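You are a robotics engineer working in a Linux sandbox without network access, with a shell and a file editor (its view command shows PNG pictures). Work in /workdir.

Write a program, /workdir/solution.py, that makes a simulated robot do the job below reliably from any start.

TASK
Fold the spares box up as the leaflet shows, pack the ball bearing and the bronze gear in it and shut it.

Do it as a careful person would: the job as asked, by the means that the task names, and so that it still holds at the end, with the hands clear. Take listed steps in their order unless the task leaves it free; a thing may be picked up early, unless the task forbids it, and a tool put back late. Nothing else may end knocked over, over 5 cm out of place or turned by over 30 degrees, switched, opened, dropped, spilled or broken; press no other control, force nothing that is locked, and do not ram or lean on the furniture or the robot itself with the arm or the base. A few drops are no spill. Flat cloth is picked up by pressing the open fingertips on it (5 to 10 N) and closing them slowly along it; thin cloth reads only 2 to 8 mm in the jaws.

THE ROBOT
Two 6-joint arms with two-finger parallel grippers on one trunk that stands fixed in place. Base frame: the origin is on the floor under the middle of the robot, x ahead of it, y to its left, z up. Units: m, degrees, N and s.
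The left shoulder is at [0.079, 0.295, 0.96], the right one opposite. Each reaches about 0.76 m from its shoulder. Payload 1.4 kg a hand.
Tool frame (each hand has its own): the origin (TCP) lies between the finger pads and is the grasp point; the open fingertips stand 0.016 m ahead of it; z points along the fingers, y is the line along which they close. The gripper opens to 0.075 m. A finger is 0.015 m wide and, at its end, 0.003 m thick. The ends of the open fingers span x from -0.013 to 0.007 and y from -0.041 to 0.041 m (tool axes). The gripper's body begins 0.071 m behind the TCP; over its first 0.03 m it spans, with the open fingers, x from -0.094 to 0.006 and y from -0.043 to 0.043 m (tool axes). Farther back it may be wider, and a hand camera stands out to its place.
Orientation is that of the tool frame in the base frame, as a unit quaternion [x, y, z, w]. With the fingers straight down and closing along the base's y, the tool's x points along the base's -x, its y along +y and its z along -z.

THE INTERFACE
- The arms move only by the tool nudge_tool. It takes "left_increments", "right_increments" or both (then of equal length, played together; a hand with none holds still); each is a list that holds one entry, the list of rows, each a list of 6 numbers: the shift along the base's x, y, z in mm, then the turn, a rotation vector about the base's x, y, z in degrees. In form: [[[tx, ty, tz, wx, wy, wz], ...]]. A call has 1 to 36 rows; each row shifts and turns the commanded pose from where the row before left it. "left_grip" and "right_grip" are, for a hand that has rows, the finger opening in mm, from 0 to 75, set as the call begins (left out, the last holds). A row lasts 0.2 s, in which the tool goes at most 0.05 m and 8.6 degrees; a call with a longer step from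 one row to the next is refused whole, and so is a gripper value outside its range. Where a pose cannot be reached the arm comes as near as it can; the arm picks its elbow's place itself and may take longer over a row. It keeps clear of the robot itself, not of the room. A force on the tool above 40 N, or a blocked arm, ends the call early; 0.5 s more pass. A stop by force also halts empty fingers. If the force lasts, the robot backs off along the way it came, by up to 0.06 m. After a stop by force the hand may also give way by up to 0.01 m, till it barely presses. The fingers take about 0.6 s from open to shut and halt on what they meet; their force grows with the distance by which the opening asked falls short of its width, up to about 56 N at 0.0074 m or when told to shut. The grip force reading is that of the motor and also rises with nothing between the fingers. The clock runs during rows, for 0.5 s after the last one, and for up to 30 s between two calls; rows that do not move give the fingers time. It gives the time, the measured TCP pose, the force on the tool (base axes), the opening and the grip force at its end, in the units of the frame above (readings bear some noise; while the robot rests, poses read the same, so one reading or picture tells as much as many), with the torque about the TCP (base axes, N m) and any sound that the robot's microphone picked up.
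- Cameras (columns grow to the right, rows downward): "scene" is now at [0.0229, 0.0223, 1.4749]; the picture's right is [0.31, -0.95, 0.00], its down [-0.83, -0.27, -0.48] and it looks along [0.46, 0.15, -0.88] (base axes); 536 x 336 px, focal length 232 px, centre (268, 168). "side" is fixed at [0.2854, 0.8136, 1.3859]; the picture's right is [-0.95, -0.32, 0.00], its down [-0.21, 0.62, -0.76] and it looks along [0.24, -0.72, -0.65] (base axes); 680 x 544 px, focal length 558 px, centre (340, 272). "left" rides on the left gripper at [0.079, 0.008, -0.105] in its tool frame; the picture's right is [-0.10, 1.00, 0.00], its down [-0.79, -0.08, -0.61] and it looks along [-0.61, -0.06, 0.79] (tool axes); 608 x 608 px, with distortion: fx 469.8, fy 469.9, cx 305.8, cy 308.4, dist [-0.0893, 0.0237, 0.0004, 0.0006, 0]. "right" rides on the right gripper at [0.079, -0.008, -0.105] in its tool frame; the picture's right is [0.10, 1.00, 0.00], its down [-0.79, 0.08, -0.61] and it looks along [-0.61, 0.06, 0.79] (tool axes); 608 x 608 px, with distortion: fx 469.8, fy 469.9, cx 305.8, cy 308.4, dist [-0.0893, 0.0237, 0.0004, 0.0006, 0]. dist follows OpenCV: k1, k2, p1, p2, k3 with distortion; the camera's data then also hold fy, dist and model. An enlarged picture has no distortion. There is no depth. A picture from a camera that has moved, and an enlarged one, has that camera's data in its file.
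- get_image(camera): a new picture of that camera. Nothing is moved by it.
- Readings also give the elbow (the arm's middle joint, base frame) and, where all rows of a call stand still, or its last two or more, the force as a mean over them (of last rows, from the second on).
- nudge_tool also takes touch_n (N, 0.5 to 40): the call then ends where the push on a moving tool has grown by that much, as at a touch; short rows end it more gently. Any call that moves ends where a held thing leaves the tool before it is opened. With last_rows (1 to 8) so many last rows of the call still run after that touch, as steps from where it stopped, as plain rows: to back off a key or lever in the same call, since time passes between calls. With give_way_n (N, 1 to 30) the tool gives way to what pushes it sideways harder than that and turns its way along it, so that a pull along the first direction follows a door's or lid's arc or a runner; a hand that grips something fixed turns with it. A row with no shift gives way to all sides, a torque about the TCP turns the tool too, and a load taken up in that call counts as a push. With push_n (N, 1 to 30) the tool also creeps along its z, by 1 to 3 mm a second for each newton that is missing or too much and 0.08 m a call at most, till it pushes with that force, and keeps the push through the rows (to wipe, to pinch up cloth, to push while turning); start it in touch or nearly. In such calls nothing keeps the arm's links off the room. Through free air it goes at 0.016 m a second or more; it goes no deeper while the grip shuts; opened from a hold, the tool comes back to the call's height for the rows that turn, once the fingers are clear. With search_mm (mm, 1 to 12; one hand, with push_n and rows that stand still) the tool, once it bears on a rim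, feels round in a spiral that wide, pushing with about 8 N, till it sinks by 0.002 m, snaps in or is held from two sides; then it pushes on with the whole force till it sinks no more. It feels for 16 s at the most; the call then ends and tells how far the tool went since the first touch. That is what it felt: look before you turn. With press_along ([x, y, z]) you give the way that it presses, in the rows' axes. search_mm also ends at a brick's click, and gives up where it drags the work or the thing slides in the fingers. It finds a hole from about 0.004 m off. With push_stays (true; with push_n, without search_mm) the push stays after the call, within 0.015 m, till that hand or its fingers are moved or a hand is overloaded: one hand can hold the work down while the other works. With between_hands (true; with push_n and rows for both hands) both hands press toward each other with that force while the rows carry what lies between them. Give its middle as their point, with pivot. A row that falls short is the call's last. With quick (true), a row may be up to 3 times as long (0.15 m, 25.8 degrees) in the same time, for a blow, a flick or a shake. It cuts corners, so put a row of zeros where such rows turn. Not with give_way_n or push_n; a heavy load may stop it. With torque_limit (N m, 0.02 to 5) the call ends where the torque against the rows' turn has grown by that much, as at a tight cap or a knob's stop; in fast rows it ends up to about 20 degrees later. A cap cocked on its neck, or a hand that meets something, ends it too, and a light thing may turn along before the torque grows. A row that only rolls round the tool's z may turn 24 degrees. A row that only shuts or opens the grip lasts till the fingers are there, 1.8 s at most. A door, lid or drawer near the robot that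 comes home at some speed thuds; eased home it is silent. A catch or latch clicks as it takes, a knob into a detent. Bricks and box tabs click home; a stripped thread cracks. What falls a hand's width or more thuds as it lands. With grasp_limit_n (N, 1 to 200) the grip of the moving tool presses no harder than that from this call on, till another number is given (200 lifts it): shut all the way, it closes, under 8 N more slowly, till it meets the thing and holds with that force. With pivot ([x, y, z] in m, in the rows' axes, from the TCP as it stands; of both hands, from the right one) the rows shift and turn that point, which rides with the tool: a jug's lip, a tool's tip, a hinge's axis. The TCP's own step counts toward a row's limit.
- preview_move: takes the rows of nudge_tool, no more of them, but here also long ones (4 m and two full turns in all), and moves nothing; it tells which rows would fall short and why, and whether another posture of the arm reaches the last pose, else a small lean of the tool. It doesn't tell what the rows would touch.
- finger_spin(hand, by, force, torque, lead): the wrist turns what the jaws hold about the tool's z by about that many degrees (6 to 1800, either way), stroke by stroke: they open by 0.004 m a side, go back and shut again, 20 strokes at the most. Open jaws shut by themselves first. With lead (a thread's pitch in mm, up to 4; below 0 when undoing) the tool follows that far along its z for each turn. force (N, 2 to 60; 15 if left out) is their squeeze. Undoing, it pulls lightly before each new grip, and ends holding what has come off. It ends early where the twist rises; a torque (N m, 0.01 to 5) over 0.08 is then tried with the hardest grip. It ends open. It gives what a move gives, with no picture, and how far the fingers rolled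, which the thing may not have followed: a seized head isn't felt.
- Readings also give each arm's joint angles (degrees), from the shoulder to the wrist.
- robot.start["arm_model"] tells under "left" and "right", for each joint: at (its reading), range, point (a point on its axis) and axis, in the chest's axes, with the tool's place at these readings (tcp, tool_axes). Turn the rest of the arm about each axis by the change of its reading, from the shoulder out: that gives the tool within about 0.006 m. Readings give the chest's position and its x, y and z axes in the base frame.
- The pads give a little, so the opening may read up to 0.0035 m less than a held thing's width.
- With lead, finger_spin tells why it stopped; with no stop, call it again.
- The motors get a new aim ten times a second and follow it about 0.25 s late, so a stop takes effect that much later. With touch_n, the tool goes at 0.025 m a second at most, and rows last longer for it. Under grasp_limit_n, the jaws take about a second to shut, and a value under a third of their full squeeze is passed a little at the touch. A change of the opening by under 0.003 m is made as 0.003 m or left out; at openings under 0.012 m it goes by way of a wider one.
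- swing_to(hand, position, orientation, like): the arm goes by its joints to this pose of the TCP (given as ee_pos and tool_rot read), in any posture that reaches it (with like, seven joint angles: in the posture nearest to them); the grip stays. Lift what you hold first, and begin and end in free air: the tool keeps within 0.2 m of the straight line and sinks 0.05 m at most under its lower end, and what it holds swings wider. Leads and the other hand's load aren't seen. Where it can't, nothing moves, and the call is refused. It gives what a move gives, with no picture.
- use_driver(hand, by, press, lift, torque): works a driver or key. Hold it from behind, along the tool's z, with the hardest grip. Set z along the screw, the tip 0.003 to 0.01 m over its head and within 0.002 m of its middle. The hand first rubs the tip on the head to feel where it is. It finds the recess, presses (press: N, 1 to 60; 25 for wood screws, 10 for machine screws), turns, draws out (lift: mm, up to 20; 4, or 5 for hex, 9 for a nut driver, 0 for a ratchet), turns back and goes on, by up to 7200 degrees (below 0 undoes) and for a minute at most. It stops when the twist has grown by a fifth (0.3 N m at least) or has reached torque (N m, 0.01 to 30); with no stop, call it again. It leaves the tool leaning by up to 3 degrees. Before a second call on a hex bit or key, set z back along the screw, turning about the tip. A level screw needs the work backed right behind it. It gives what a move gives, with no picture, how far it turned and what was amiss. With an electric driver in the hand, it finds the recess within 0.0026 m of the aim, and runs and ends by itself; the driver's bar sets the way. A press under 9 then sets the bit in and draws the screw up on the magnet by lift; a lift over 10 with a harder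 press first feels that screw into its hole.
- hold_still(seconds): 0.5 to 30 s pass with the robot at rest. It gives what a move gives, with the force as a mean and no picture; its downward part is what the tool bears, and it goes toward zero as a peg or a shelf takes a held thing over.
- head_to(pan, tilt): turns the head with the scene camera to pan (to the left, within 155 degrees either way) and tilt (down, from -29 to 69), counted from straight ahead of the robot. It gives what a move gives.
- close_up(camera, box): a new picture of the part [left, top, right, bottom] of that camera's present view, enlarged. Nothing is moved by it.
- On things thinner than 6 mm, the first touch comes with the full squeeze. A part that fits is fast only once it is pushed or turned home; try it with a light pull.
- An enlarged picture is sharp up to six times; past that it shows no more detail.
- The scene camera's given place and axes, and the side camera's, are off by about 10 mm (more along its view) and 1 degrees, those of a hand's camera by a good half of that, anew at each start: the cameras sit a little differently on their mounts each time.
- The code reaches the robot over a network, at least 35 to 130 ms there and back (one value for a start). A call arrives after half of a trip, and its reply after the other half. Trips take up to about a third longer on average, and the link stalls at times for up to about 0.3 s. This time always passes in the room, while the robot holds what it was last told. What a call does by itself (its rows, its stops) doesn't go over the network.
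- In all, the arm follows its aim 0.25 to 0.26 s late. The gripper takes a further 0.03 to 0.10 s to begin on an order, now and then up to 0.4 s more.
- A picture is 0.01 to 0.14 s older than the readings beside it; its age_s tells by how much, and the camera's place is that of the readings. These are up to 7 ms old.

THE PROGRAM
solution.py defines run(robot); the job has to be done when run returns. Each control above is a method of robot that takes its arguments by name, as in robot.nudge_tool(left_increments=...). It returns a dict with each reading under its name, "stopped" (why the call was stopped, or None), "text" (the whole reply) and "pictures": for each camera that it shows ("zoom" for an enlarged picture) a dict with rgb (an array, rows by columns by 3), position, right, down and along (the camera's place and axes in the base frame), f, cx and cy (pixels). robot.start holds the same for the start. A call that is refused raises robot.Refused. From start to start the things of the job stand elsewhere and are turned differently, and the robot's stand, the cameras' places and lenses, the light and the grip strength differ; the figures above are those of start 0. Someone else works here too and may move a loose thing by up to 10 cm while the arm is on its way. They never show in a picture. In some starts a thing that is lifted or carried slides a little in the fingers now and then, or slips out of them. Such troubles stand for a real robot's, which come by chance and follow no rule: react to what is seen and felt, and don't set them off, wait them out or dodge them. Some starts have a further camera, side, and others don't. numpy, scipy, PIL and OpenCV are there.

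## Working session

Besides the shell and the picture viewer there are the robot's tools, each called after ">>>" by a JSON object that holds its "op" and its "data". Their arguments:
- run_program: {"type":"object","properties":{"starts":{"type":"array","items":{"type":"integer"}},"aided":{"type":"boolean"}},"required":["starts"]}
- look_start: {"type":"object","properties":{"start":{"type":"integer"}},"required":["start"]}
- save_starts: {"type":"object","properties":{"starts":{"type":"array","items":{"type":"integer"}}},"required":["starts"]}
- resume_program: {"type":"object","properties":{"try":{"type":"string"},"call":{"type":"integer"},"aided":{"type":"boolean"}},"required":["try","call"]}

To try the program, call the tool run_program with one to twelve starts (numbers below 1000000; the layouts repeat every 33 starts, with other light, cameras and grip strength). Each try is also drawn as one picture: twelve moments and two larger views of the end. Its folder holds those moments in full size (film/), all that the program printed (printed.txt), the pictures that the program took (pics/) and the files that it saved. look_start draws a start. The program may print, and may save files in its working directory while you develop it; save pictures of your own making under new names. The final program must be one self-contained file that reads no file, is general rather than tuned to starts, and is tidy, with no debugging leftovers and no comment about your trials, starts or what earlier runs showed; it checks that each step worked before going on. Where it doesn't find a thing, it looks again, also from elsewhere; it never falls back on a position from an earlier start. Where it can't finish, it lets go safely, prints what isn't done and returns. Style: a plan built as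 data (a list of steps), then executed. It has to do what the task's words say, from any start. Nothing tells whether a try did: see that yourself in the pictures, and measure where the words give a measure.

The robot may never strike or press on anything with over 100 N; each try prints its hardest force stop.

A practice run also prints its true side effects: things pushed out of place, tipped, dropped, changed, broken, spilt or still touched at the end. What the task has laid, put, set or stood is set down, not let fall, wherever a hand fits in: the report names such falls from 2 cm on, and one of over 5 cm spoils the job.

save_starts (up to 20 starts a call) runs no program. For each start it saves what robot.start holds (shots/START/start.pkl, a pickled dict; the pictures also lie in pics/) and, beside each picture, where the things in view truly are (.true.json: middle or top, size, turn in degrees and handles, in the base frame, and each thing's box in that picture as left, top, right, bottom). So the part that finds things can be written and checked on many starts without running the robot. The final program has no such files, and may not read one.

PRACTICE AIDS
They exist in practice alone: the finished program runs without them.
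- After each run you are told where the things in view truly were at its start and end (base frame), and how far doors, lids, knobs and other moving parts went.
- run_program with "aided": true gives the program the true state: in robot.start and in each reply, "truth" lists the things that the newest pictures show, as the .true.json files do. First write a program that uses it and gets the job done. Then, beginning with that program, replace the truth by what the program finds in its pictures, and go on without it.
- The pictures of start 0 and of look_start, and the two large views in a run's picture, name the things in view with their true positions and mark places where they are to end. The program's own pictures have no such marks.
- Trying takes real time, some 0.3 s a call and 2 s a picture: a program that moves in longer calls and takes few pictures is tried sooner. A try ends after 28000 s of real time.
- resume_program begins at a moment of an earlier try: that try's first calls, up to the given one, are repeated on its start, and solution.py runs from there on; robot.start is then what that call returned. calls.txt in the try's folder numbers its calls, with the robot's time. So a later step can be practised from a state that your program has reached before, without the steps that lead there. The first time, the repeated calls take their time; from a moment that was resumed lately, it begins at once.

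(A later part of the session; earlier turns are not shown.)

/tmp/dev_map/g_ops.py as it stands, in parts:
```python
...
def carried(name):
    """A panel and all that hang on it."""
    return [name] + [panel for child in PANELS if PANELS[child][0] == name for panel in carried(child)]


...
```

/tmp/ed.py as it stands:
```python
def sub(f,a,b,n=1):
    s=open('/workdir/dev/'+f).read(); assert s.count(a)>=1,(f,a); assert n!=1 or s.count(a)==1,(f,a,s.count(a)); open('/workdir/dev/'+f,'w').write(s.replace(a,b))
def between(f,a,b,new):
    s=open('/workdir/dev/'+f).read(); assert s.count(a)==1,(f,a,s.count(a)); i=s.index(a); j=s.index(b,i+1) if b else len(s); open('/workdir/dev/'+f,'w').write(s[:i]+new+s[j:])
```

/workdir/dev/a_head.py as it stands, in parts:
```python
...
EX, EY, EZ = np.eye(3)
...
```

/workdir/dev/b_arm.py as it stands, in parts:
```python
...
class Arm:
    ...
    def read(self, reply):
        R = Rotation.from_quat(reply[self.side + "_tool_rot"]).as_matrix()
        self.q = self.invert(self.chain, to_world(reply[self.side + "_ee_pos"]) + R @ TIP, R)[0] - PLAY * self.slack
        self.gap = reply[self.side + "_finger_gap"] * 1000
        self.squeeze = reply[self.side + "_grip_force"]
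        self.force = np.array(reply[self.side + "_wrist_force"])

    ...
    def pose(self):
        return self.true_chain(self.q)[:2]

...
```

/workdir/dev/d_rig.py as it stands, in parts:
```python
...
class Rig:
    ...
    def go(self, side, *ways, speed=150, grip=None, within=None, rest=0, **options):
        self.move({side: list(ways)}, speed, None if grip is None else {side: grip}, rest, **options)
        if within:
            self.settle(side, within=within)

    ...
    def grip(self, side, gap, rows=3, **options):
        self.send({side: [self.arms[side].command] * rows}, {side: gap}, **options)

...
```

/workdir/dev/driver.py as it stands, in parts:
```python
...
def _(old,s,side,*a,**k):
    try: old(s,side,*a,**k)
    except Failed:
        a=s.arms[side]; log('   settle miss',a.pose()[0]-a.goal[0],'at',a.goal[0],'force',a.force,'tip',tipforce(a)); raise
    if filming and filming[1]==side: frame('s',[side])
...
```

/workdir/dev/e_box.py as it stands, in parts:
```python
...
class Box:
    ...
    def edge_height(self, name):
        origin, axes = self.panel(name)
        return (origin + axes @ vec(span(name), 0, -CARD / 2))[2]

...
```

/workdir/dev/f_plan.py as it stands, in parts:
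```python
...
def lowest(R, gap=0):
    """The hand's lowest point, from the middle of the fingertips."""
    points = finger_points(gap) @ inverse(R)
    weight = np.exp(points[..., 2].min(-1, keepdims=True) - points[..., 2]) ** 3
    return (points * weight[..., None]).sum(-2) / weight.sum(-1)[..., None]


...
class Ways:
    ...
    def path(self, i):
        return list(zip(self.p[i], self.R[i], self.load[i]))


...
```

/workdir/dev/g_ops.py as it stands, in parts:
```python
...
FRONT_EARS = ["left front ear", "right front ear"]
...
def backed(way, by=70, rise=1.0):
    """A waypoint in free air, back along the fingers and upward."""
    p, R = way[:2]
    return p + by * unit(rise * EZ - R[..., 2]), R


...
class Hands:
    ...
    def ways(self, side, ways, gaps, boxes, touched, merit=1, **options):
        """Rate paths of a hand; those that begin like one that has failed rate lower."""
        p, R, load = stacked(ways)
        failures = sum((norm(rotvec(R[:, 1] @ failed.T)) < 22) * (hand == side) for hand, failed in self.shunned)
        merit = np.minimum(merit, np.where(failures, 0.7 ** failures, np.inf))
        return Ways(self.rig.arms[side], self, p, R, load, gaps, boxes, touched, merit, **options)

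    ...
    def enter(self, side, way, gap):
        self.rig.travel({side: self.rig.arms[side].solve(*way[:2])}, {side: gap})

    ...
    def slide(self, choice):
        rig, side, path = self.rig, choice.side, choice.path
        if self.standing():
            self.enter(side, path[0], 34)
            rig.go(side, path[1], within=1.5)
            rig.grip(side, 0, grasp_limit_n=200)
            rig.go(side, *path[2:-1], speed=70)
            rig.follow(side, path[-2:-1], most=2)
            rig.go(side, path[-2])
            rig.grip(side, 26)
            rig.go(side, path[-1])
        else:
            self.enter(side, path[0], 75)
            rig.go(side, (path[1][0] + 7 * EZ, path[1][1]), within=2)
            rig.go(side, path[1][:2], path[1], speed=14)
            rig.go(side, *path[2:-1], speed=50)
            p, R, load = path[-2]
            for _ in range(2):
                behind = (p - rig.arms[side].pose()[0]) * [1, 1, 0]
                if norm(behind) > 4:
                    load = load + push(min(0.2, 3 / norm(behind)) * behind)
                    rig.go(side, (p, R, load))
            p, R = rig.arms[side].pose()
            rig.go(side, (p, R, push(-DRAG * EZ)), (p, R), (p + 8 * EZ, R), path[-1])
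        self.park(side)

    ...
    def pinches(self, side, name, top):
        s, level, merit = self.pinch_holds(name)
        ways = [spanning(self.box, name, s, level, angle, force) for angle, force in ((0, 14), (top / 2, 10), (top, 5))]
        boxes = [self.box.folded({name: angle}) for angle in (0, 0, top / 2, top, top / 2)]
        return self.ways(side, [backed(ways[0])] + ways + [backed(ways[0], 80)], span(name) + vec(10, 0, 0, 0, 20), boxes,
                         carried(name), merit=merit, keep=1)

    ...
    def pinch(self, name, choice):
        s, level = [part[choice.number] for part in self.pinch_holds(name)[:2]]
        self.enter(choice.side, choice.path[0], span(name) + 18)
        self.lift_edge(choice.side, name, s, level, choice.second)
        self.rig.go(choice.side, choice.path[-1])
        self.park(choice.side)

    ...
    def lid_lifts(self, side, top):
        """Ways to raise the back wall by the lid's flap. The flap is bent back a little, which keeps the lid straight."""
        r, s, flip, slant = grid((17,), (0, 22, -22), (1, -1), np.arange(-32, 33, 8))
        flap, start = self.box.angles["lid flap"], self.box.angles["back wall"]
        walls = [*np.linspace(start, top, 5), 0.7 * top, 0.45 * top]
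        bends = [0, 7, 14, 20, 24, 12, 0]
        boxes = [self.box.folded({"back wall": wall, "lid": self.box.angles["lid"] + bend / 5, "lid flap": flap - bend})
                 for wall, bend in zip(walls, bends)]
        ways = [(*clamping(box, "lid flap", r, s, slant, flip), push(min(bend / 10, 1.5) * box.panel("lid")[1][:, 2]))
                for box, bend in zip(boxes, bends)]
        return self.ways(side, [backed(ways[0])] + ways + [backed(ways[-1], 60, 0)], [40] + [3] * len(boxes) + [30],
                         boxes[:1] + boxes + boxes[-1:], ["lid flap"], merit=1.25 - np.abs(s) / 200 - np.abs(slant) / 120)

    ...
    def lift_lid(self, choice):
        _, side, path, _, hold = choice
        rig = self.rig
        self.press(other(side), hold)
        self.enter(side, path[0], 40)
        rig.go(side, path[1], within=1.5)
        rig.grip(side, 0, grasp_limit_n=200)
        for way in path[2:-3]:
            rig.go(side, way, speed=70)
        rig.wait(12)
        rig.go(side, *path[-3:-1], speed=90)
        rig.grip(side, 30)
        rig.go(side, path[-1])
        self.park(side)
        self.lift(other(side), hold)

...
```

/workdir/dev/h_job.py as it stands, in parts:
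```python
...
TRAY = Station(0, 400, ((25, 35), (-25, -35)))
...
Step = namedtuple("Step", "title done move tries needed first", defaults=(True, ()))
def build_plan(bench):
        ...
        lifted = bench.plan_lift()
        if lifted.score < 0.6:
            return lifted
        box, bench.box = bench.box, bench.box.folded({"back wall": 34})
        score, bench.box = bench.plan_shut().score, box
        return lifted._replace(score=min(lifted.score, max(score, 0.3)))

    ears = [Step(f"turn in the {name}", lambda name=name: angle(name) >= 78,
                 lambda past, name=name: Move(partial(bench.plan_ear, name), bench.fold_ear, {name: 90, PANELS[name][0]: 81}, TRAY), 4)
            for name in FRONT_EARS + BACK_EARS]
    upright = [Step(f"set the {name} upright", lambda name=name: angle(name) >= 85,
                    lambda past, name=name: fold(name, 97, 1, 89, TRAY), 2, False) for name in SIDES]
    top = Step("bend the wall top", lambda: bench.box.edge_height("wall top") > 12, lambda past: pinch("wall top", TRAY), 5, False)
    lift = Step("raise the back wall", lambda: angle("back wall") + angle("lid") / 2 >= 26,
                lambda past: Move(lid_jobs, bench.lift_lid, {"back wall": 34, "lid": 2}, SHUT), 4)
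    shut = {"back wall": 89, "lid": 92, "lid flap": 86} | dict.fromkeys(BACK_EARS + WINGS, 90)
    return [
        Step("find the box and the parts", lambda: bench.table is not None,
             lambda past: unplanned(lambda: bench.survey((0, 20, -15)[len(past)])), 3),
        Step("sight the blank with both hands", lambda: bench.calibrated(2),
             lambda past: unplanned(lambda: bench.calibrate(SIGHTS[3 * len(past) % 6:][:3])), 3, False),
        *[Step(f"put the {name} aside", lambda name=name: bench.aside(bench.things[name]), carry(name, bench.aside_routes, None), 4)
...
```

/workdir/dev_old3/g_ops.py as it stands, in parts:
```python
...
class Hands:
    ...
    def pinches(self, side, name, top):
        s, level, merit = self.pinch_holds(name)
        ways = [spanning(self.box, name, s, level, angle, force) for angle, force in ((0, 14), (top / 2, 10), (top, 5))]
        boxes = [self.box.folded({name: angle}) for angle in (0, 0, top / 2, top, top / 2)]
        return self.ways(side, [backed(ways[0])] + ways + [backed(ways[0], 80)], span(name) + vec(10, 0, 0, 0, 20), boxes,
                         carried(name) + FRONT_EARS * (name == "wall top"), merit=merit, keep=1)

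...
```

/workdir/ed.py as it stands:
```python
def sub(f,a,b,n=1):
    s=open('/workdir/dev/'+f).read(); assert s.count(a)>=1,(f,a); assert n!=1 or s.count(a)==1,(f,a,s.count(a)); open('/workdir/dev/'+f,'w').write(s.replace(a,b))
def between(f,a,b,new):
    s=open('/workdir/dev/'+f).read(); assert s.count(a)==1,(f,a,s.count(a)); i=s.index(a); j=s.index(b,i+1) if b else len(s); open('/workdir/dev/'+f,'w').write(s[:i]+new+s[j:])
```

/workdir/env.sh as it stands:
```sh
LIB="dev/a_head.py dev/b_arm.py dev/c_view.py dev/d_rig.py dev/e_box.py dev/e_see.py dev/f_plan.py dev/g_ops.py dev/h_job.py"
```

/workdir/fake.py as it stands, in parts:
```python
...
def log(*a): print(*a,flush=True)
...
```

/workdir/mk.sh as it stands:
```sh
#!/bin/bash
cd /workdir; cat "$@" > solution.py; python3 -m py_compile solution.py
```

```bash
cd /workdir; for s in 45 13 49 5; do echo "--- $s"; grep -v "^     f[01]" runs/094_start$s/log.txt | cut -c1-190 | sed -n '/bend the wall top/,/left back ear/p' | head -40; done; grep -n "PANELS = " -A22 dev/e_box.py
```

```text
--- 45
 299  666 w 723 == bend the wall top
 299  666 w 723   > pinch TOP 0.78 L hd  23 lean 18 az -92 38
 319  702 w 760    box (393 30 205) d(8.1 9.5 0.5) RS 85/88? LS 90/87 RBE -25/-26 LBE -18/-17? RFE -28/-26 LFE -18/-17 TOP 6/6 IW 0/2 ag 0.62 1.5s
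 319  702 w 760   > pinch TOP 0.78 L hd  22 lean 18 az -93 38
 341  741 w 799    box (393 30 204) d(8.5 9.2 0.4) RS 84/88? LS 90/87 RBE -24/-26 LBE -18/-17? RFE -27/-26 LFE -18/-17 TOP 9/11 IW 0/4 ag 0.62 1.4s
 341  741 w 799   > pinch TOP 0.78 L hd  22 lean 18 az -93 38
 361  777 w 835    box (394 31 204) d(8.7 9.4 0.3) RS 84/88? LS 90/87 RBE -24/-26 LBE -18/-17? RFE -27/-26 LFE -17/-17 TOP 12/13 IW 0/4 ag 0.62 1.5s
 361  777 w 835   > pinch TOP 0.78 L hd  22 lean 18 az -93 38
 380  813 w 872    box (394 29 204) d(9.2 8.7 0.3) RS 84/88? LS 90/87 RBE -24/-26 LBE -19/-17? RFE -27/-26 LFE -16/-17 TOP 12/16 IW 0/5 ag 0.62 1.5s
 380  813 w 872   > pinch TOP 0.78 L hd  22 lean 18 az -93 38
 400  850 w 909    box (394 30 204) d(8.4 9.3 0.3) RS 84/88? LS 90/87 RBE -24/-26 LBE -19/-17? RFE -27/-26 LFE -16/-17 TOP 18/16 IW 0/6 ag 0.62 1.5s
 400  850 w 909 == turn in the left front ear
 400  850 w 910   > fold_ear  0.96 L hd  48 lean 36 az 150 | hd 120 lean  0 az-180
 418  912 w 978    box (383 12 213) d(8.9 9.0 0.4) RS 84/88 LS 90/88? RBE -24/-26 LBE -18/-16? RFE -27/-26 LFE -6/-7 TOP 15/14 IW 0/6 ag 0.61 1.8s
 418  912 w 979   > fold_ear  0.97 L hd  46 lean 24 az 150 | hd  -0 lean  0 az-180
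 436  968 w1050    box (379 5 217) d(8.6 8.7 0.6) RS 84/88 LS 90/88? RBE -24/-26 LBE -19/-17? RFE -28/-26 LFE -6/-7 TOP 14/13 IW 0/6 ag 0.59 1.8s
 436  968 w1051   > fold_ear  0.96 L hd -24 lean 36 az 120 | hd  -0 lean  0 az-180
 455 1024 w1136    box (373 -11 225) d(9.1 8.8 0.5) RS 84/88 LS 91/88 RBE -24/-26 LBE -19/-17? RFE -19/-26 LFE -6/-6 TOP 14/13 IW 0/6 ag 0.57 1.9s
 455 1024 w1138   > fold_ear  0.73 L hd   2 lean 24 az 120 | hd  60 lean  0 az-180
 473 1078 w1209    box (351 -27 237) d(8.9 8.8 0.4) RS 86/88 LS 91/88 RBE -25/-26 LBE -19/-17? RFE -25/-26 LFE -5/-6 TOP 13/13 IW 0/6 ag 0.55 1.8s
 473 1078 w1209 NOT DONE turn in the left front ear
 474 1078 w1211 box [342, -36, 2] -123.0 RS 88 LS 88 RBE -26 LBE -17? RFE -26 LFE -6 TOP 13 IW 6
wall 17:09:59
--- 13
 306  587 w 623 == bend the wall top
 306  587 w 623   > pinch TOP 0.78 L hd  23 lean 18 az -92 38
 327  625 w 662    box (398 33 205) d(-7.4 -0.5 -0.4) RS 87/89 LS 87/86 RBE -27/-28 LBE -12/-10? RFE -30/-28 LFE -11/-10 TOP 4/6 ag 0.62 1.3s
 327  625 w 662   > pinch TOP 0.78 L hd  23 lean 18 az -92 38
 346  660 w 702    box (397 34 205) d(-7.2 -0.7 -0.5) RS 87/89 LS 87/86 RBE -27/-28 LBE -12/-10? RFE -30/-28 LFE -11/-10 TOP 7/10 ag 0.62 1.5s
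 346  660 w 702   > pinch TOP 0.78 L hd  23 lean 18 az -92 38
 364  694 w 738    box (397 35 205) d(-7.4 -0.4 -0.5) RS 87/89 LS 86/86 RBE -27/-28 LBE -12/-10? RFE -30/-28 LFE -11/-10 TOP 12/13 IW 0/2 ag 0.61 1.4s
 364  694 w 738   > pinch TOP 0.78 L hd  23 lean 18 az -92 38
 385  732 w 773    box (397 36 205) d(-7.1 -0.7 -0.3) RS 87/89 LS 86/86 RBE -28/-28 LBE -11/-10? RFE -29/-28 LFE -11/-10 TOP 14/16 IW 0/2 ag 0.62 1.5s
 385  732 w 773   > pinch TOP 0.78 L hd  22 lean 18 az -93 38
 404  767 w 809    box (396 37 204) d(-7.3 -0.9 -0.5) RS 87/89 LS 86/85 RBE -28/-28 LBE -11/-10? RFE -29/-28 LFE -11/-10 TOP 17/18 IW 0/2 ag 0.62 1.5s
 404  767 w 809 == turn in the left front ear
 404  767 w 810   > fold_ear  0.95 L hd  16 lean 24 az 120 | hd 135 lean  0 az-180
 421  824 w 873    box (383 25 212) d(-7.6 -0.8 -0.3) RS 87/89 LS 86/86 RBE -28/-28 LBE -11/-10? RFE -29/-28 LFE -4/-4 TOP 17/18 IW 0/2 ag 0.62 1.8s
 421  824 w 874   > fold_ear  0.96 L hd  48 lean 36 az 150 | hd 120 lean  0 az-180
 446  893 w 948    box (363 15 222) d(-7.4 -0.8 -0.2) RS 87/89 LS 87/86 RBE -27/-28 LBE -11/-10? RFE -38/-28! LFE -4/-4 TOP 12/15 IW 0/2 ag 0.60 1.7s
 446  893 w 949   > fold_ear  0.96 L hd -24 lean 36 az 120 | hd  -0 lean  0 az-180
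 465  949 w1013    box (354 -2 232) d(-7.4 -0.7 -0.2) RS 87/89 LS 87/86 RBE -27/-28 LBE -11/-10? RFE -23/-28 LFE -4/-4 TOP 12/15 IW 0/3 ag 0.56 1.7s
 465  949 w1014   > fold_ear  0.70 L hd  60 lean 24 az 150 | hd  -0 lean  0 az-180
 482 1005 w1096    box (341 -20 243) d(-7.3 -0.1 -0.2) RS 87/89 LS 88/86 RBE -27/-28 LBE -10/-10? RFE -27/-28 LFE -4/-4 TOP 12/15 IW 0/3 ag 0.56 1.6s
 482 1005 w1096 NOT DONE turn in the left front ear
 483 1005 w1098 box [349, -20, 1] -117.0 RS 89 LS 86 RBE -28 LBE -10? RFE -28 LFE -4 TOP 15 IW 3
wall 17:08:06
--- 49
 252  548 w 585 == bend the wall top
 252  548 w 585   > pinch TOP 0.78 R hd -23 lean 18 az  92 38
 270  582 w 623    box (397 -33 335) d(19.4 -15.8 -0.6) RS 89/89? LS 82/84? RBE -23/-22? LBE -7/-8 RFE -23/-22 LFE -9/-8 TOP 5/7 IW 0/2 ag 0.63 1.1s
 270  582 w 623   > pinch TOP 0.78 R hd -23 lean 18 az  92 38
 289  616 w 657    box (397 -34 336) d(19.9 -15.5 -0.3) RS 89/89? LS 81/84? RBE -23/-22? LBE -7/-8 RFE -22/-22 LFE -9/-8 TOP 5/10 IW 0/4 ag 0.63 1.2s
 289  616 w 657   > pinch TOP 0.78 R hd -22 lean 18 az  93 38
 307  649 w 690    box (398 -32 336) d(20.1 -15.7 -0.5) RS 90/89? LS 81/84? RBE -23/-22? LBE -7/-8 RFE -22/-22 LFE -9/-8 TOP 4/8 IW 0/4 ag 0.63 1.5s
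 307  649 w 690   > pinch TOP 0.77 R hd -22 lean 18 az  93 38
 325  683 w 726    box (397 -34 336) d(20.2 -15.4 -0.3) RS 90/89? LS 81/84? RBE -24/-22? LBE -7/-8 RFE -22/-22 LFE -9/-8 TOP 5/10 IW 0/4 ag 0.63 1.3s
 325  683 w 729    place 0.78 (400 35 25) 3s
 325  683 w 729   > pinch TOP 0.64 R hd -22 lean 16 az  97 33
 344  721 w 764    box (397 -34 336) d(20.2 -15.4 -0.4) RS 89/89? LS 81/84? RBE -24/-22? LBE -7/-8 RFE -22/-22 LFE -9/-8 TOP 5/12 IW 0/4 ag 0.63 1.4s
 344  721 w 764 NOT DONE bend the wall top
 344  721 w 764 == turn in the left front ear
 344  721 w 765   > fold_ear  0.66 R hd  90 lean 36 az -90 | hd  -0 lean 12 az  90
 348  736 w 778    TROUBLE a move was stopped: right hand out of reach, approached as far as the arm can: row 21 (row 21: the arm would meet the robot's body; short by 0.003 m and 1.0 degree
 357  753 w 799    box (397 -34 336) d(20.2 -15.4 -0.4) RS 89/89? LS 81/84? RBE -24/-22? LBE -7/-8 RFE -22/-22 LFE -9/-8 TOP 5/12 IW 0/4 ag 0.63 1.5s
 357  753 w 802    place 1.08 (400 35 25) 2s
 357  753 w 802   > slide  1.28 L hd -81 lean  9 az-171 
 369  783 w 827    box (402 34 385) d(19.7 -15.4 -0.4) RS 89/89? LS 79/80? RBE -24/-22 LBE -7/-8 RFE -22/-22? LFE -9/-8? TOP 16/12? IW 0/4? ag 0.56 0.9s
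 369  783 w 828   > fold_ear  1.08 R hd -58 lean 24 az-120 | hd  -0 lean  0 az-180
 387  839 w 889    box (403 34 385) d(20.8 -15.3 -0.1) RS 90/89? LS 70/73? RBE -24/-22 LBE -7/-8 RFE -22/-22? LFE 95/93? TOP 16/12? IW 0/4? ag 0.60 1.7s
 387  839 w 889 == turn in the right front ear
 387  839 w 892    place 0.96 (400 -35 -25) 1s
 387  839 w 892   > slide  1.28 L hd -98 lean 20 az 172 
 403  870 w 922    box (404 -31 336) d(19.1 -15.6 -0.5) RS 88/89? LS 68/70? RBE -24/-22? LBE -2/-8 RFE -23/-22 LFE 93/93 TOP 11/12 IW 0/4 ag 0.61 0.9s
 403  870 w 923   > fold_ear  0.96 R hd  54 lean 36 az -90 | hd -15 lean  0 az-180
 420  923 w 983    box (382 -29 326) d(19.0 -15.1 -0.6) RS 88/89? LS 69/70? RBE -23/-22? LBE -2/-8 RFE -7/-7 LFE 93/93? TOP 9/11 IW 0/4 ag 0.64 2.0s
 420  923 w 984   > fold_ear  0.96 R hd   9 lean 36 az-120 | hd  -0 lean  0 az-180
 437  977 w1055    box (379 -26 324) d(19.1 -15.1 -0.7) RS 89/89? LS 69/70? RBE -23/-22? LBE -9/-8 RFE -7/-7 LFE 92/93? TOP 9/10 IW 0/4 ag 0.63 1.9s
 437  977 w1055   > fold_ear  0.96 R hd -48 lean 36 az-150 | hd  -0 lean  0 az-180
 455 1033 w1137    box (380 -26 324) d(19.3 -15.1 -0.6) RS 79/79? LS 69/70? RBE -23/-22? LBE -8/-8 RFE 90/90 LFE 92/93? TOP 6/10 IW 0/4 ag 0.62 1.8s
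 455 1033 w1137 == turn in the left back ear
--- 5
 417  844 w 862 == bend the wall top
 417  844 w 862   > pinch TOP 0.78 R hd  26 lean 18 az 141 38
 435  878 w 896    box (412 34 24) d(32.9 -4.8 -0.1) RS 92/90 LS 80/83? RBE -28/-26 LBE -12/-13 RFE -27/-26? LFE -13/-13 TOP 8/8 ag 0.58 1.3s
 435  878 w 896   > pinch TOP 0.78 R hd  26 lean 18 az 141 38
 453  914 w 932    box (413 33 24) d(32.5 -4.4 -0.0) RS 91/90 LS 80/83? RBE -28/-26 LBE -12/-13 RFE -27/-26? LFE -13/-13 TOP 14/11 ag 0.57 1.4s
 453  914 w 932   > pinch TOP 0.78 R hd  26 lean 18 az 141 38
 471  949 w 966    box (412 35 24) d(32.2 -4.9 -0.1) RS 91/90 LS 80/83? RBE -28/-26 LBE -12/-13 RFE -28/-26? LFE -13/-13 TOP 16/14 ag 0.58 1.4s
 471  949 w 966 == turn in the left front ear
 471  949 w 967   > fold_ear  1.08 R hd -46 lean 24 az-150 | hd  -0 lean  0 az-180
 488 1004 w1034    box (412 35 24) d(32.4 -4.7 -0.1) RS 91/90 LS 69/72? RBE -28/-26 LBE -8/-13 RFE -28/-26? LFE 100/98 TOP 16/14 ag 0.58 1.6s
 488 1004 w1034 == turn in the right front ear
 488 1004 w1037    place 0.96 (415 -35 -25) 1s
 488 1004 w1037   > slide  1.28 L hd -99 lean 21 az 171 
 499 1032 w1071    box (413 -35 -26) d(32.6 -4.4 -0.5) RS 91/90 LS 68/71 RBE -28/-26? LBE -2/-13! RFE -27/-26 LFE 95/98 TOP 4/14! ag 0.56 1.0s
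 499 1032 w1072   > fold_ear  0.96 R hd  54 lean 36 az -90 | hd  45 lean  0 az-180
 516 1087 w1155    box (412 -35 -26) d(33.0 -4.7 -0.5) RS 92/90 LS 68/71 RBE -28/-27? LBE -2/-13! RFE -8/-8 LFE 95/98 TOP 4/11 ag 0.59 1.7s
 516 1087 w1155   > fold_ear  0.96 R hd  42 lean 36 az-120 | hd  15 lean  0 az-180
 533 1140 w1219    box (412 -34 -26) d(32.9 -4.1 -0.3) RS 86/85 LS 68/72 RBE -29/-27? LBE -2/-13! RFE 88/88 LFE 95/98 TOP 4/12 ag 0.57 1.7s
 533 1140 w1219 == turn in the left back ear
8:PANELS = {
9-    "base": (None, (0, 0), (1, 0), mirrored([(76.4, -76.5), (76.4, 76.6)])),
10-    "front wall": ("base", (0, -76.5), (0, -1), mirrored([(78, -76.5), (78, -121.6)])),
11-    "wall top": ("front wall", (0, -121.6), (0, -1), mirrored([(73.5, -121.6), (73.5, -128.3)])),
12-    "inner wall": ("wall top", (0, -128.3), (0, -1), mirrored(
13-        [(73.2, -128.3), (70.6, -170.2), (60, -170.2), (57, -173.2), (27, -173.2), (24, -170.2)])),
14-    "back wall": ("base", (0, 76.6), (0, 1), mirrored([(76, 76.6), (76, 121.6)])),
15-    "lid": ("back wall", (0, 121.6), (0, 1), mirrored([(72, 121.6), (72, 264.5)])),
16-    "lid flap": ("lid", (0, 264.5), (0, 1), mirrored([(66, 264.5), (55.1, 299)])),
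17-}
18-for hand, way in (("right", 1), ("left", -1)):
19-    for name, parent, crease, out, shape in (
20-            ("side", "base", (76.4, 0), (1, 0), [(76.4, -73.2), (121.3, -73.2), (121.3, 73.2), (76.4, 73.2)]),
21-            ("front ear", hand + " side", (99.6, -73.2), (0, -1),
22-             [(79.9, -73.2), (79.9, -130.8), (109.5, -130.8), (119.3, -111), (119.3, -73.2)]),
23-            ("back ear", hand + " side", (99.6, 73.2), (0, 1),
24-             [(79.9, 73.2), (79.9, 124.9), (109.3, 124.9), (119.3, 104.9), (119.3, 73.2)]),
25-            ("lid wing", "lid", (72, 192), (1, 0),
26-             [(72, 127.6), (81.1, 130.1), (90.1, 137.8), (99.2, 150.4), (108.4, 168), (108.4, 242.7), (72, 256.2)])):
27-        PANELS[hand + " " + name] = (parent, (way * crease[0], crease[1]), (way * out[0], out[1]),
28-                                     [(way * x, y) for x, y in shape])
29-
30-
```

```bash
cd /workdir; cp -r dev dev_old7; python3 - <<'E'
exec(open('/workdir/ed.py').read())
sub('h_job.py','''    top = Step("bend the wall top", lambda: bench.box.edge_height("wall top") > 12, lambda past: pinch("wall top", TRAY), 5, False)
''','')
sub('h_job.py','''        top,
        *ears,
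''','''        *ears,
        Step("bend the wall top", lambda: bench.box.edge_height("wall top") > 10, lambda past: pinch("wall top", TRAY), 4, False),
''')
sub('h_job.py','PANELS[name][0]: 81}, TRAY), 4)','PANELS[name][0]: 81}, TRAY), 5)')
sub('g_ops.py','''                         carried(name), merit=merit, keep=1)''','''                         carried(name) + FRONT_EARS * (name == "wall top"), merit=merit, keep=1)''')
sub('g_ops.py','''        return self.ways(side, [backed(ways[0])] + ways + [backed(ways[-1], 60, 0)], [40] + [3] * len(boxes) + [30],''','''        p, R, _ = ways[0]
        ways[0] = p + np.maximum(4 - (p + lowest(R, 34))[:, 2:], 0) * EZ, R
        return self.ways(side, [backed(ways[0])] + ways + [backed(ways[-1], 60, 0)], [34] + [3] * len(boxes) + [30],''')
sub('g_ops.py','''        self.enter(side, path[0], 40)
        rig.go(side, path[1], within=1.5)
        rig.grip(side, 0, grasp_limit_n=200)
        for way in path[2:-3]:''','''        self.enter(side, path[0], 34)
        rig.go(side, path[1], within=1.5)
        rig.grip(side, 0, grasp_limit_n=200)
        for way in path[2:-3]:''')
sub('driver.py',"log('   settle miss',a.pose()[0]-a.goal[0],'at',a.goal[0],","log('   settle miss',a.pose()[0],'goal',a.goal and a.goal[0],")
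E
cat > dev/cfg.py <<'E'
FILM=('roll','shut'); LIMIT=2550; WATCH=('FW','TOP','IW','BW','LID','FLAP','RW','LW')
E
ls shots; nproc; (for n in 12 2 7 18; do timeout 200 python3 fake.py $n > /tmp/fake$n.txt 2>&1 & done; wait); tail -n 30 /tmp/fake{12,2,7,18}.txt | cut -c1-260
```

```text
0
1
10
11
12
13
14
15
16
17
18
19
2
3
4
5
6
7
8
9
2
==> /tmp/fake12.txt <==
START 12 [424.7 -10.3   0. ] -168 {'ball bearing': array([ 323., -324.,    0.]), 'bronze gear': array([ 415., -341.,    0.])}
take_ball_be:1.33R take_bronze_:1.33R 
 [place 0.87 (415 70 192) 7s] slide:1.28L pinch_RS:0.89L pinch_RS:0.89L fold_RS_150_:0.87R 
 [place 1.17 (400 35 205) 0s] slide:1.28L pinch_LS:1.17L pinch_LS:1.17L fold_LS_154_:0.87L fold_ear:0.96L fold_ear:0.80L 
 [place 0.89 (400 -35 155) 3s] slide:1.28L fold_ear:0.89R 
 [place 1.08 (400 35 205) 3s] slide:1.28L fold_ear:1.08R pinch_TOP:0.78L pinch_TOP:0.78L fold_RS_97_1:1.02R fold_LS_97_1:0.90L roll:1.02L 
 [place 1.08 (482 140 155) 0s] slide:1.28L pinch_RW:1.08R pinch_RW:1.08R fold_RW_160_:1.02L pinch_LW:1.17R pinch_LW:1.17R fold_LW_160_:0.87R pinch_FLAP:0.94L pinch_FLAP:0.94L pinch_FLAP:0.94L fold_FLAP_11:1.18R 
 [place 1.00 (475 35 192) 58s] slide:1.25L lift_lid:1.00R take_ball_be:1.04R take_bronze_:0.85R shut:1.05R 
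sim 1396 s, calls 567, cpu 124

==> /tmp/fake2.txt <==
START 2 [451.3 112.9   0. ] 157 {'ball bearing': array([ 448., -307.,    0.]), 'bronze gear': array([ 318., -186.,    0.])}
take_ball_be:1.33R take_bronze_:1.33R 
 [place 0.94 (415 -35 157) 3s] slide:1.25L pinch_RS:0.94R pinch_RS:0.94R fold_RS_150_:1.02L 
 [place 1.17 (400 -35 155) 0s] slide:1.28L pinch_LS:1.17R pinch_LS:1.17R fold_LS_154_:0.95R fold_ear:0.82L fold_ear:1.08L fold_ear:0.89R 
 [place 1.08 (400 35 205) 4s] slide:1.28L fold_ear:1.08R pinch_TOP:0.78L pinch_TOP:0.78L fold_RS_97_1:1.02R fold_LS_97_1:1.02L roll:1.09L 
 [place 1.08 (482 140 155) 0s] slide:1.28L pinch_RW:1.08R pinch_RW:1.08R fold_RW_160_:1.02L pinch_LW:1.17R pinch_LW:1.17R fold_LW_160_:1.07R pinch_FLAP:0.94L pinch_FLAP:0.94L pinch_FLAP:0.94L fold_FLAP_11:1.06R 
 [place 1.00 (415 105 192) 13s] slide:1.28L lift_lid:1.00R 
 [place 1.19 (415 35 192) 1s] slide:1.28L take_ball_be:1.19R 
 [place 0.88 (415 -35 192) 5s] slide:1.28R take_bronze_:0.89R 
 [place 0.95 (445 35 192) 16s] slide:1.15L shut:1.17R 
sim 1427 s, calls 585, cpu 111

==> /tmp/fake7.txt <==
START 7 [426.7 245.2   0. ] -160 {'ball bearing': array([343., -77.,   0.]), 'bronze gear': array([ 440., -114.,    0.])}
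take_ball_be:1.33R take_bronze_:1.33R 
 [place 0.94 (415 35 200) 3s] slide:1.28L pinch_RS:0.94L pinch_RS:0.94L fold_RS_150_:0.99R 
 [place 1.17 (400 35 205) 0s] slide:1.28L pinch_LS:1.17L pinch_LS:1.17L fold_LS_154_:1.02L fold_ear:0.96L fold_ear:0.80L 
 [place 0.89 (400 -35 155) 3s] slide:1.28L fold_ear:0.89R 
 [place 1.08 (400 35 205) 4s] slide:1.28L fold_ear:1.08R pinch_TOP:0.78L pinch_TOP:0.78L fold_RS_97_1:1.02R fold_LS_97_1:1.02L roll:0.96L 
 [place 1.08 (482 140 155) 0s] slide:1.28L pinch_RW:1.08R pinch_RW:1.08R fold_RW_160_:1.02L pinch_LW:1.17R pinch_LW:1.17R fold_LW_160_:1.02R pinch_FLAP:0.94L pinch_FLAP:0.94L pinch_FLAP:0.94L fold_FLAP_11:1.18R 
 [place 1.00 (475 35 192) 59s] slide:1.24L lift_lid:1.00R take_ball_be:1.04R take_bronze_:0.85R shut:1.05R 
sim 1393 s, calls 567, cpu 124

==> /tmp/fake18.txt <==
START 18 [500.3 191.7   0. ] 144 {'ball bearing': array([ 533., -286.,    0.]), 'bronze gear': array([ 555., -136.,    0.])}
take_ball_be:1.15R take_bronze_:1.03R 
 [place 0.93 (430 -35 144) 3s] slide:1.15L pinch_RS:1.17R pinch_RS:1.17R fold_RS_150_:0.93L 
 [place 1.17 (400 -35 155) 0s] slide:1.28L pinch_LS:1.17R pinch_LS:1.17R fold_LS_154_:0.95R fold_ear:0.82L fold_ear:1.08L fold_ear:0.89R 
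 [place 1.08 (400 35 205) 4s] slide:1.28L fold_ear:1.08R pinch_TOP:0.78L pinch_TOP:0.78L fold_RS_97_1:1.02R fold_LS_97_1:1.07L roll:1.09L 
 [place 1.08 (482 140 155) 0s] slide:1.28L pinch_RW:1.08R pinch_RW:1.08R fold_RW_160_:1.02L pinch_LW:1.17R pinch_LW:1.17R fold_LW_160_:0.87R pinch_FLAP:0.94L pinch_FLAP:0.94L pinch_FLAP:0.94L fold_FLAP_11:1.02R 
 [place 0.89 (415 105 192) 12s] slide:1.28L lift_lid:0.89R 
 [place 1.22 (415 35 192) 1s] slide:1.28L take_ball_be:1.22R 
 [place 0.88 (415 -35 192) 5s] slide:1.28R take_bronze_:0.89R 
 [place 0.95 (445 35 192) 17s] slide:1.15L shut:1.17R 
sim 1433 s, calls 585, cpu 112
```

```bash
cd /workdir; . ./env.sh; ./mk.sh $LIB dev/x_dbg.py dev/driver.py dev/cfg.py
```

```text
(no output)
```

>>> {"op": "run_program", "data": {"starts": [78,35,40,51], "aided": true}}

```text
start 78: the program ran to its end; ended at 2422 s after 1165 calls; force stops 0; side effects: spares box on the floor; picture: runs/095_start78/film.png
truly, at the start (base frame, m): spares box middle [0.425, -0.01, 0.741], turned -168.0 degrees; ball bearing middle [0.323, -0.324, 0.749], turned 27.0 degrees; spares box inside top [0.425, -0.012, 0.743], turned -168.0 degrees; bronze gear middle [0.415, -0.341, 0.748], turned -15.0 degrees; spares box right lid wing middle [0.38, -0.221, 0.741], turned to 0.0 degrees (shut 90.0, open 0.0); spares box lid flap middle [0.486, -0.286, 0.741], turned to 0.0 degrees (shut 90.0, open 0.0); spares box lid middle [0.466, -0.199, 0.741], turned to 0.0 degrees (shut 90.0, open 0.0); priming bung middle [0.33, 0.555, 0.756], turned -90.0 degrees; black thumb nut middle [0.395, 0.523, 0.747], turned -90.0 degrees; spares box right back ear middle [0.349, -0.128, 0.741], turned to 0.0 degrees (shut 90.0, open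 0.0); spares box back wall middle [0.446, -0.107, 0.741], turned to -0.0 degrees (shut 90.0, open 0.0); black thumb nut middle [0.395, 0.585, 0.747], turned -90.0 degrees; spares box left lid wing middle [0.554, -0.183, 0.741], turned to 0.0 degrees (shut 90.0, open 0.0); pump vane middle [0.465, 0.56, 0.758], turned 0.0 degrees; pump vane middle [0.465, 0.602, 0.758], turned 0.0 degrees; spares box inner wall middle [0.392, 0.137, 0.741], turned to 0.0 degrees (shut 90.0, open 0.0)
truly, at the end (base frame, m): spares box middle [0.066, 0.337, 0.078], turned 73.0 degrees; bronze gear middle [0.433, 0.035, 0.748], turned 16.0 degrees
truly, parts that move: spares box right lid wing turns from 90 (shut) to 0 (open) degrees: 0 at the start, 0 to 163.6 on the way, 95.1 at the end; spares box lid flap turns from 90 (shut) to 0 (open) degrees: 0 at the start, 0 to 99.9 on the way, 54.1 at the end; spares box lid turns from 90 (shut) to 0 (open) degrees: 0 at the start, -0.3 to 13.7 on the way, 4.9 at the end; spares box right back ear turns from 90 (shut) to 0 (open) degrees: 0 at the start, -46.1 to 165.9 on the way, 87.1 at the end; spares box back wall turns from 90 (shut) to 0 (open) degrees: -0 at the start, -0.6 to 69.7 on the way, 54 at the end; spares box left lid wing turns from 90 (shut) to 0 (open) degrees: 0 at the start, 0 to 161.6 on the way, 95.2 at the end; spares box inner wall turns from 90 (shut) to 0 (open) degrees: 0 at the start, -1.4 to 108.2 on the way, 87 at the end; spares box wall top turns from 90 (shut) to 0 (open) degrees: -0 at the start, -0 to 97.6 on the way, 92 at the end
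Trouble: the ball bearing is not where it was
Trouble: something is in the way of the left hand
Trouble: the ball bearing cannot be seen

start 35: the program ran to its end; ended at 2472 s after 1182 calls; force stops 4, the hardest at 41 N; side effects: none; picture: runs/095_start35/film.png
truly, at the start (base frame, m): spares box middle [0.451, 0.113, 0.741], turned 157.0 degrees; ball bearing middle [0.448, -0.307, 0.749], turned -127.0 degrees; spares box inside top [0.451, 0.111, 0.743], turned 157.0 degrees; bronze gear middle [0.318, -0.186, 0.748], turned -140.0 degrees; spares box right back ear middle [0.322, 0.059, 0.741], turned to 0.0 degrees (shut 90.0, open 0.0); spares box lid flap middle [0.343, -0.148, 0.742], turned to -0.4 degrees (shut 90.0, open 0.0); spares box right side middle [0.36, 0.151, 0.741], turned to -0.0 degrees (shut 90.0, open 0.0); spares box back wall middle [0.413, 0.021, 0.741], turned to -0.0 degrees (shut 90.0, open 0.0); spares box lid middle [0.377, -0.066, 0.742], turned to 0.1 degrees (shut 90.0, open 0.0); spares box right lid wing middle [0.294, -0.034, 0.742], turned to 0.0 degrees (shut 90.0, open 0.0); spares box left lid wing middle [0.458, -0.103, 0.742], turned to -0.0 degrees (shut 90.0, open 0.0); spares box right front ear middle [0.399, 0.245, 0.741], turned to 0.0 degrees (shut 90.0, open 0.0); spares box front wall middle [0.489, 0.204, 0.741], turned to 0.0 degrees (shut 90.0, open 0.0); spares box left back ear middle [0.505, -0.016, 0.742], turned to 0.0 degrees (shut 90.0, open 0.0); spares box left side middle [0.543, 0.075, 0.741], turned to -0.0 degrees (shut 90.0, open 0.0); spares box wall top middle [0.499, 0.228, 0.741], turned to 0.0 degrees (shut 90.0, open 0.0)
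truly, at the end (base frame, m): spares box middle [0.445, 0.325, 0.741], turned 156.0 degrees; ball bearing middle [0.414, 0.32, 0.752], turned 172.0 degrees; spares box inside top [0.444, 0.324, 0.743], turned 156.0 degrees; bronze gear middle [0.474, 0.079, 0.748], turned -142.0 degrees; spares box right lid wing middle [0.309, 0.192, 0.809], turned to 97.7 degrees (shut 90.0, open 0.0); spares box right side middle [0.375, 0.357, 0.764], turned to 89.6 degrees (shut 90.0, open 0.0); spares box right back ear middle [0.369, 0.28, 0.764], turned to 91.1 degrees (shut 90.0, open 0.0); spares box lid middle [0.371, 0.16, 0.793], turned to -1.5 degrees (shut 90.0, open 0.0); spares box back wall middle [0.405, 0.237, 0.752], turned to 27.0 degrees (shut 90.0, open 0.0); spares box wall top middle [0.475, 0.393, 0.787], turned to 88.3 degrees (shut 90.0, open 0.0); spares box lid flap middle [0.342, 0.096, 0.841], turned to 46.7 degrees (shut 90.0, open 0.0); spares box inner wall middle [0.473, 0.389, 0.764], turned to 90.8 degrees (shut 90.0, open 0.0); spares box front wall middle [0.476, 0.396, 0.764], turned to 89.3 degrees (shut 90.0, open 0.0); spares box left back ear middle [0.464, 0.241, 0.764], turned to 97.6 degrees (shut 90.0, open 0.0); spares box left lid wing middle [0.437, 0.135, 0.809], turned to 94.7 degrees (shut 90.0, open 0.0); spares box left side middle [0.515, 0.294, 0.764], turned to 89.1 degrees (shut 90.0, open 0.0)
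truly, parts that move: spares box right back ear turns from 90 (shut) to 0 (open) degrees: 0 at the start, -30.4 to 154.4 on the way, 91.1 at the end; spares box lid flap turns from 90 (shut) to 0 (open) degrees: -0.4 at the start, -0.4 to 89.7 on the way, 46.7 at the end; spares box right side turns from 90 (shut) to 0 (open) degrees: -0 at the start, -0 to 147.2 on the way, 89.6 at the end; spares box back wall turns from 90 (shut) to 0 (open) degrees: -0 at the start, -1.1 to 66.3 on the way, 27 at the end; spares box lid turns from 90 (shut) to 0 (open) degrees: 0.1 at the start, -1.6 to 14.2 on the way, -1.5 at the end; spares box right lid wing turns from 90 (shut) to 0 (open) degrees: 0 at the start, 0 to 170.1 on the way, 97.7 at the end; spares box left lid wing turns from 90 (shut) to 0 (open) degrees: -0 at the start, -0 to 164.8 on the way, 94.7 at the end; spares box right front ear turns from 90 (shut) to 0 (open) degrees: 0 at the start, -30.4 to 151.6 on the way, 89.6 at the end
Trouble: a move was stopped: stopped in row 6 (right hand): the held thing left the tool; the commanded pose is now the measured one
Trouble: a move was stopped: stopped in row 3 (left hand): the force on the tool passed its limit at 40 N (the readings are from after the stop); the commanded pose is now the measured one
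Trouble: a move was stopped: stopped in row 3 (left hand): the force on the tool passed its limit at 41 N (the readings are from after the stop); the commanded pose is now the measured one
Trouble: a move was stopped: stopped in row 2 (left hand): the force on the tool passed its limit at 41 N (the readings are from after the stop); the commanded pose is now the measured one
Trouble: a move was stopped: stopped in row 3 (left hand): the force on the tool passed its limit at 41 N (the readings are from after the stop); the commanded pose is now the measured one
Trouble: a move was stopped: stopped in row 10 (right hand): the held thing left the tool; the commanded pose is now the measured one
Trouble: the bronze gear is not where it was
Trouble: the bronze gear is not where it was
Trouble: the bronze gear is not where it was
Trouble: the bronze gear is not where it was

start 40: the program ran to its end; ended at 2552 s after 1157 calls; force stops 0; side effects: none; picture: runs/095_start40/film.png
truly, at the start (base frame, m): spares box middle [0.427, 0.245, 0.741], turned -160.0 degrees; ball bearing middle [0.343, -0.077, 0.749], turned -131.0 degrees; spares box inside top [0.427, 0.244, 0.743], turned -160.0 degrees; bronze gear middle [0.44, -0.114, 0.748], turned 142.0 degrees; spares box right side middle [0.334, 0.211, 0.741], turned to 0.0 degrees (shut 90.0, open 0.0); spares box right back ear middle [0.368, 0.118, 0.741], turned to 0.0 degrees (shut 90.0, open 0.0); spares box right front ear middle [0.299, 0.306, 0.741], turned to -0.0 degrees (shut 90.0, open 0.0); spares box back wall middle [0.461, 0.152, 0.741], turned to -0.0 degrees (shut 90.0, open 0.0); spares box front wall middle [0.392, 0.338, 0.741], turned to -0.0 degrees (shut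 90.0, open 0.0); spares box wall top middle [0.383, 0.363, 0.741], turned to -0.0 degrees (shut 90.0, open 0.0); spares box right lid wing middle [0.411, 0.03, 0.741], turned to 0.0 degrees (shut 90.0, open 0.0); spares box inner wall middle [0.374, 0.387, 0.741], turned to 0.0 degrees (shut 90.0, open 0.0); spares box left side middle [0.52, 0.28, 0.741], turned to 0.0 degrees (shut 90.0, open 0.0); spares box lid middle [0.494, 0.064, 0.741], turned to 0.0 degrees (shut 90.0, open 0.0); spares box left back ear middle [0.554, 0.187, 0.741], turned to 0.0 degrees (shut 90.0, open 0.0); spares box left front ear middle [0.484, 0.375, 0.741], turned to -0.0 degrees (shut 90.0, open 0.0)
truly, at the end (base frame, m): spares box middle [0.476, 0.306, 0.741], turned -172.0 degrees; ball bearing middle [0.391, 0.015, 0.749], turned -161.0 degrees; spares box inside top [0.476, 0.304, 0.743], turned -172.0 degrees; bronze gear middle [0.468, -0.397, 0.748], turned 142.0 degrees; spares box right side middle [0.399, 0.295, 0.764], turned to 88.9 degrees (shut 90.0, open 0.0); spares box wall top middle [0.465, 0.379, 0.787], turned to 85.4 degrees (shut 90.0, open 0.0); spares box right back ear middle [0.434, 0.229, 0.764], turned to 96.7 degrees (shut 90.0, open 0.0); spares box inner wall middle [0.466, 0.375, 0.765], turned to 93.7 degrees (shut 90.0, open 0.0); spares box front wall middle [0.465, 0.382, 0.764], turned to 89.4 degrees (shut 90.0, open 0.0); spares box right lid wing middle [0.429, 0.132, 0.822], turned to 96.0 degrees (shut 90.0, open 0.0); spares box back wall middle [0.489, 0.212, 0.754], turned to 34.0 degrees (shut 90.0, open 0.0); spares box lid middle [0.5, 0.134, 0.807], turned to -0.1 degrees (shut 90.0, open 0.0); spares box left back ear middle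 [0.537, 0.241, 0.764], turned to 90.2 degrees (shut 90.0, open 0.0); spares box left side middle [0.552, 0.317, 0.764], turned to 88.9 degrees (shut 90.0, open 0.0); spares box lid flap middle [0.508, 0.075, 0.864], turned to 53.9 degrees (shut 90.0, open 0.0); spares box left lid wing middle [0.568, 0.151, 0.822], turned to 96.2 degrees (shut 90.0, open 0.0)
truly, parts that move: spares box right side turns from 90 (shut) to 0 (open) degrees: 0 at the start, 0 to 142.9 on the way, 88.9 at the end; spares box right back ear turns from 90 (shut) to 0 (open) degrees: 0 at the start, -18.9 to 163.4 on the way, 96.7 at the end; spares box right front ear turns from 90 (shut) to 0 (open) degrees: -0 at the start, -18.9 to 155 on the way, 89.6 at the end; spares box back wall turns from 90 (shut) to 0 (open) degrees: -0 at the start, -0.9 to 72.9 on the way, 34 at the end; spares box front wall turns from 90 (shut) to 0 (open) degrees: -0 at the start, -0.4 to 90.9 on the way, 89.4 at the end; spares box wall top turns from 90 (shut) to 0 (open) degrees: -0 at the start, -0.2 to 92.2 on the way, 85.4 at the end; spares box right lid wing turns from 90 (shut) to 0 (open) degrees: 0 at the start, 0 to 164.5 on the way, 96 at the end; spares box inner wall turns from 90 (shut) to 0 (open) degrees: 0 at the start, 0 to 110.5 on the way, 93.7 at the end
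Trouble: a move was stopped: stopped in row 4 (right hand): the held thing left the tool; the commanded pose is now the measured one

start 51: the program ran to its end; ended at 2005 s after 896 calls; force stops 1, the hardest at 40 N; side effects: none; picture: runs/095_start51/film.png
truly, at the start (base frame, m): spares box middle [0.5, 0.192, 0.741], turned 144.0 degrees; ball bearing middle [0.533, -0.286, 0.749], turned -53.0 degrees; spares box inside top [0.499, 0.19, 0.743], turned 144.0 degrees; bronze gear middle [0.555, -0.136, 0.748], turned -84.0 degrees; spares box right back ear middle [0.362, 0.17, 0.741], turned to 0.0 degrees (shut 90.0, open 0.0); spares box right lid wing middle [0.313, 0.085, 0.741], turned to 0.0 degrees (shut 90.0, open 0.0); spares box right side middle [0.42, 0.25, 0.741], turned to 0.0 degrees (shut 90.0, open 0.0); spares box back wall middle [0.442, 0.111, 0.741], turned to -0.0 degrees (shut 90.0, open 0.0); spares box lid middle [0.387, 0.035, 0.741], turned to 0.0 degrees (shut 90.0, open 0.0); spares box lid flap middle [0.334, -0.037, 0.741], turned to 0.0 degrees (shut 90.0, open 0.0); spares box right front ear middle [0.48, 0.332, 0.741], turned to -0.0 degrees (shut 90.0, open 0.0); spares box left lid wing middle [0.457, -0.019, 0.741], turned to 0.0 degrees (shut 90.0, open 0.0); spares box left back ear middle [0.522, 0.054, 0.741], turned to 0.0 degrees (shut 90.0, open 0.0); spares box front wall middle [0.559, 0.272, 0.741], turned to -0.0 degrees (shut 90.0, open 0.0); spares box left side middle [0.581, 0.134, 0.741], turned to -0.0 degrees (shut 90.0, open 0.0); spares box wall top middle [0.574, 0.293, 0.741], turned to 0.0 degrees (shut 90.0, open 0.0)
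truly, at the end (base frame, m): spares box middle [0.426, 0.191, 0.741], turned 135.0 degrees; ball bearing middle [0.376, -0.018, 0.749], turned -53.0 degrees; spares box inside top [0.425, 0.19, 0.743], turned 135.0 degrees; bronze gear middle [0.432, -0.377, 0.748], turned -85.0 degrees; spares box right side middle [0.372, 0.245, 0.764], turned to 89.4 degrees (shut 90.0, open 0.0); spares box right back ear middle [0.339, 0.176, 0.764], turned to 92.4 degrees (shut 90.0, open 0.0); spares box right lid wing middle [0.257, 0.118, 0.816], turned to 99.1 degrees (shut 90.0, open 0.0); spares box wall top middle [0.478, 0.243, 0.786], turned to 91.9 degrees (shut 90.0, open 0.0); spares box inner wall middle [0.476, 0.24, 0.764], turned to 87.2 degrees (shut 90.0, open 0.0); spares box front wall middle [0.481, 0.245, 0.764], turned to 89.4 degrees (shut 90.0, open 0.0); spares box back wall middle [0.358, 0.123, 0.752], turned to 28.9 degrees (shut 90.0, open 0.0); spares box lid middle [0.301, 0.065, 0.8], turned to 2.1 degrees (shut 90.0, open 0.0); spares box left back ear middle [0.414, 0.105, 0.764], turned to 97.7 degrees (shut 90.0, open 0.0); spares box lid flap middle [0.254, 0.018, 0.854], turned to 39.4 degrees (shut 90.0, open 0.0); spares box left side middle [0.481, 0.137, 0.764], turned to 89.4 degrees (shut 90.0, open 0.0); spares box left lid wing middle [0.355, 0.02, 0.816], turned to 97.2 degrees (shut 90.0, open 0.0)
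truly, parts that move: spares box right back ear turns from 90 (shut) to 0 (open) degrees: 0 at the start, -30.8 to 156.2 on the way, 92.4 at the end; spares box right lid wing turns from 90 (shut) to 0 (open) degrees: 0 at the start, 0 to 168 on the way, 99.1 at the end; spares box right side turns from 90 (shut) to 0 (open) degrees: 0 at the start, 0 to 147.3 on the way, 89.4 at the end; spares box back wall turns from 90 (shut) to 0 (open) degrees: -0 at the start, -1 to 69.9 on the way, 28.9 at the end; spares box lid turns from 90 (shut) to 0 (open) degrees: 0 at the start, -0.4 to 15 on the way, 2.1 at the end; spares box lid flap turns from 90 (shut) to 0 (open) degrees: 0 at the start, 0 to 90.8 on the way, 39.4 at the end; spares box right front ear turns from 90 (shut) to 0 (open) degrees: -0 at the start, -30.9 to 157.8 on the way, 89.6 at the end; spares box left lid wing turns from 90 (shut) to 0 (open) degrees: 0 at the start, 0 to 164.1 on the way, 97.2 at the end
Trouble: a move was stopped: stopped in row 6 (left hand): the force on the tool passed its limit at 40 N (the readings are from after the stop); the commanded pose is now the measured one
Trouble: no way was found to pack the ball bearing
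```

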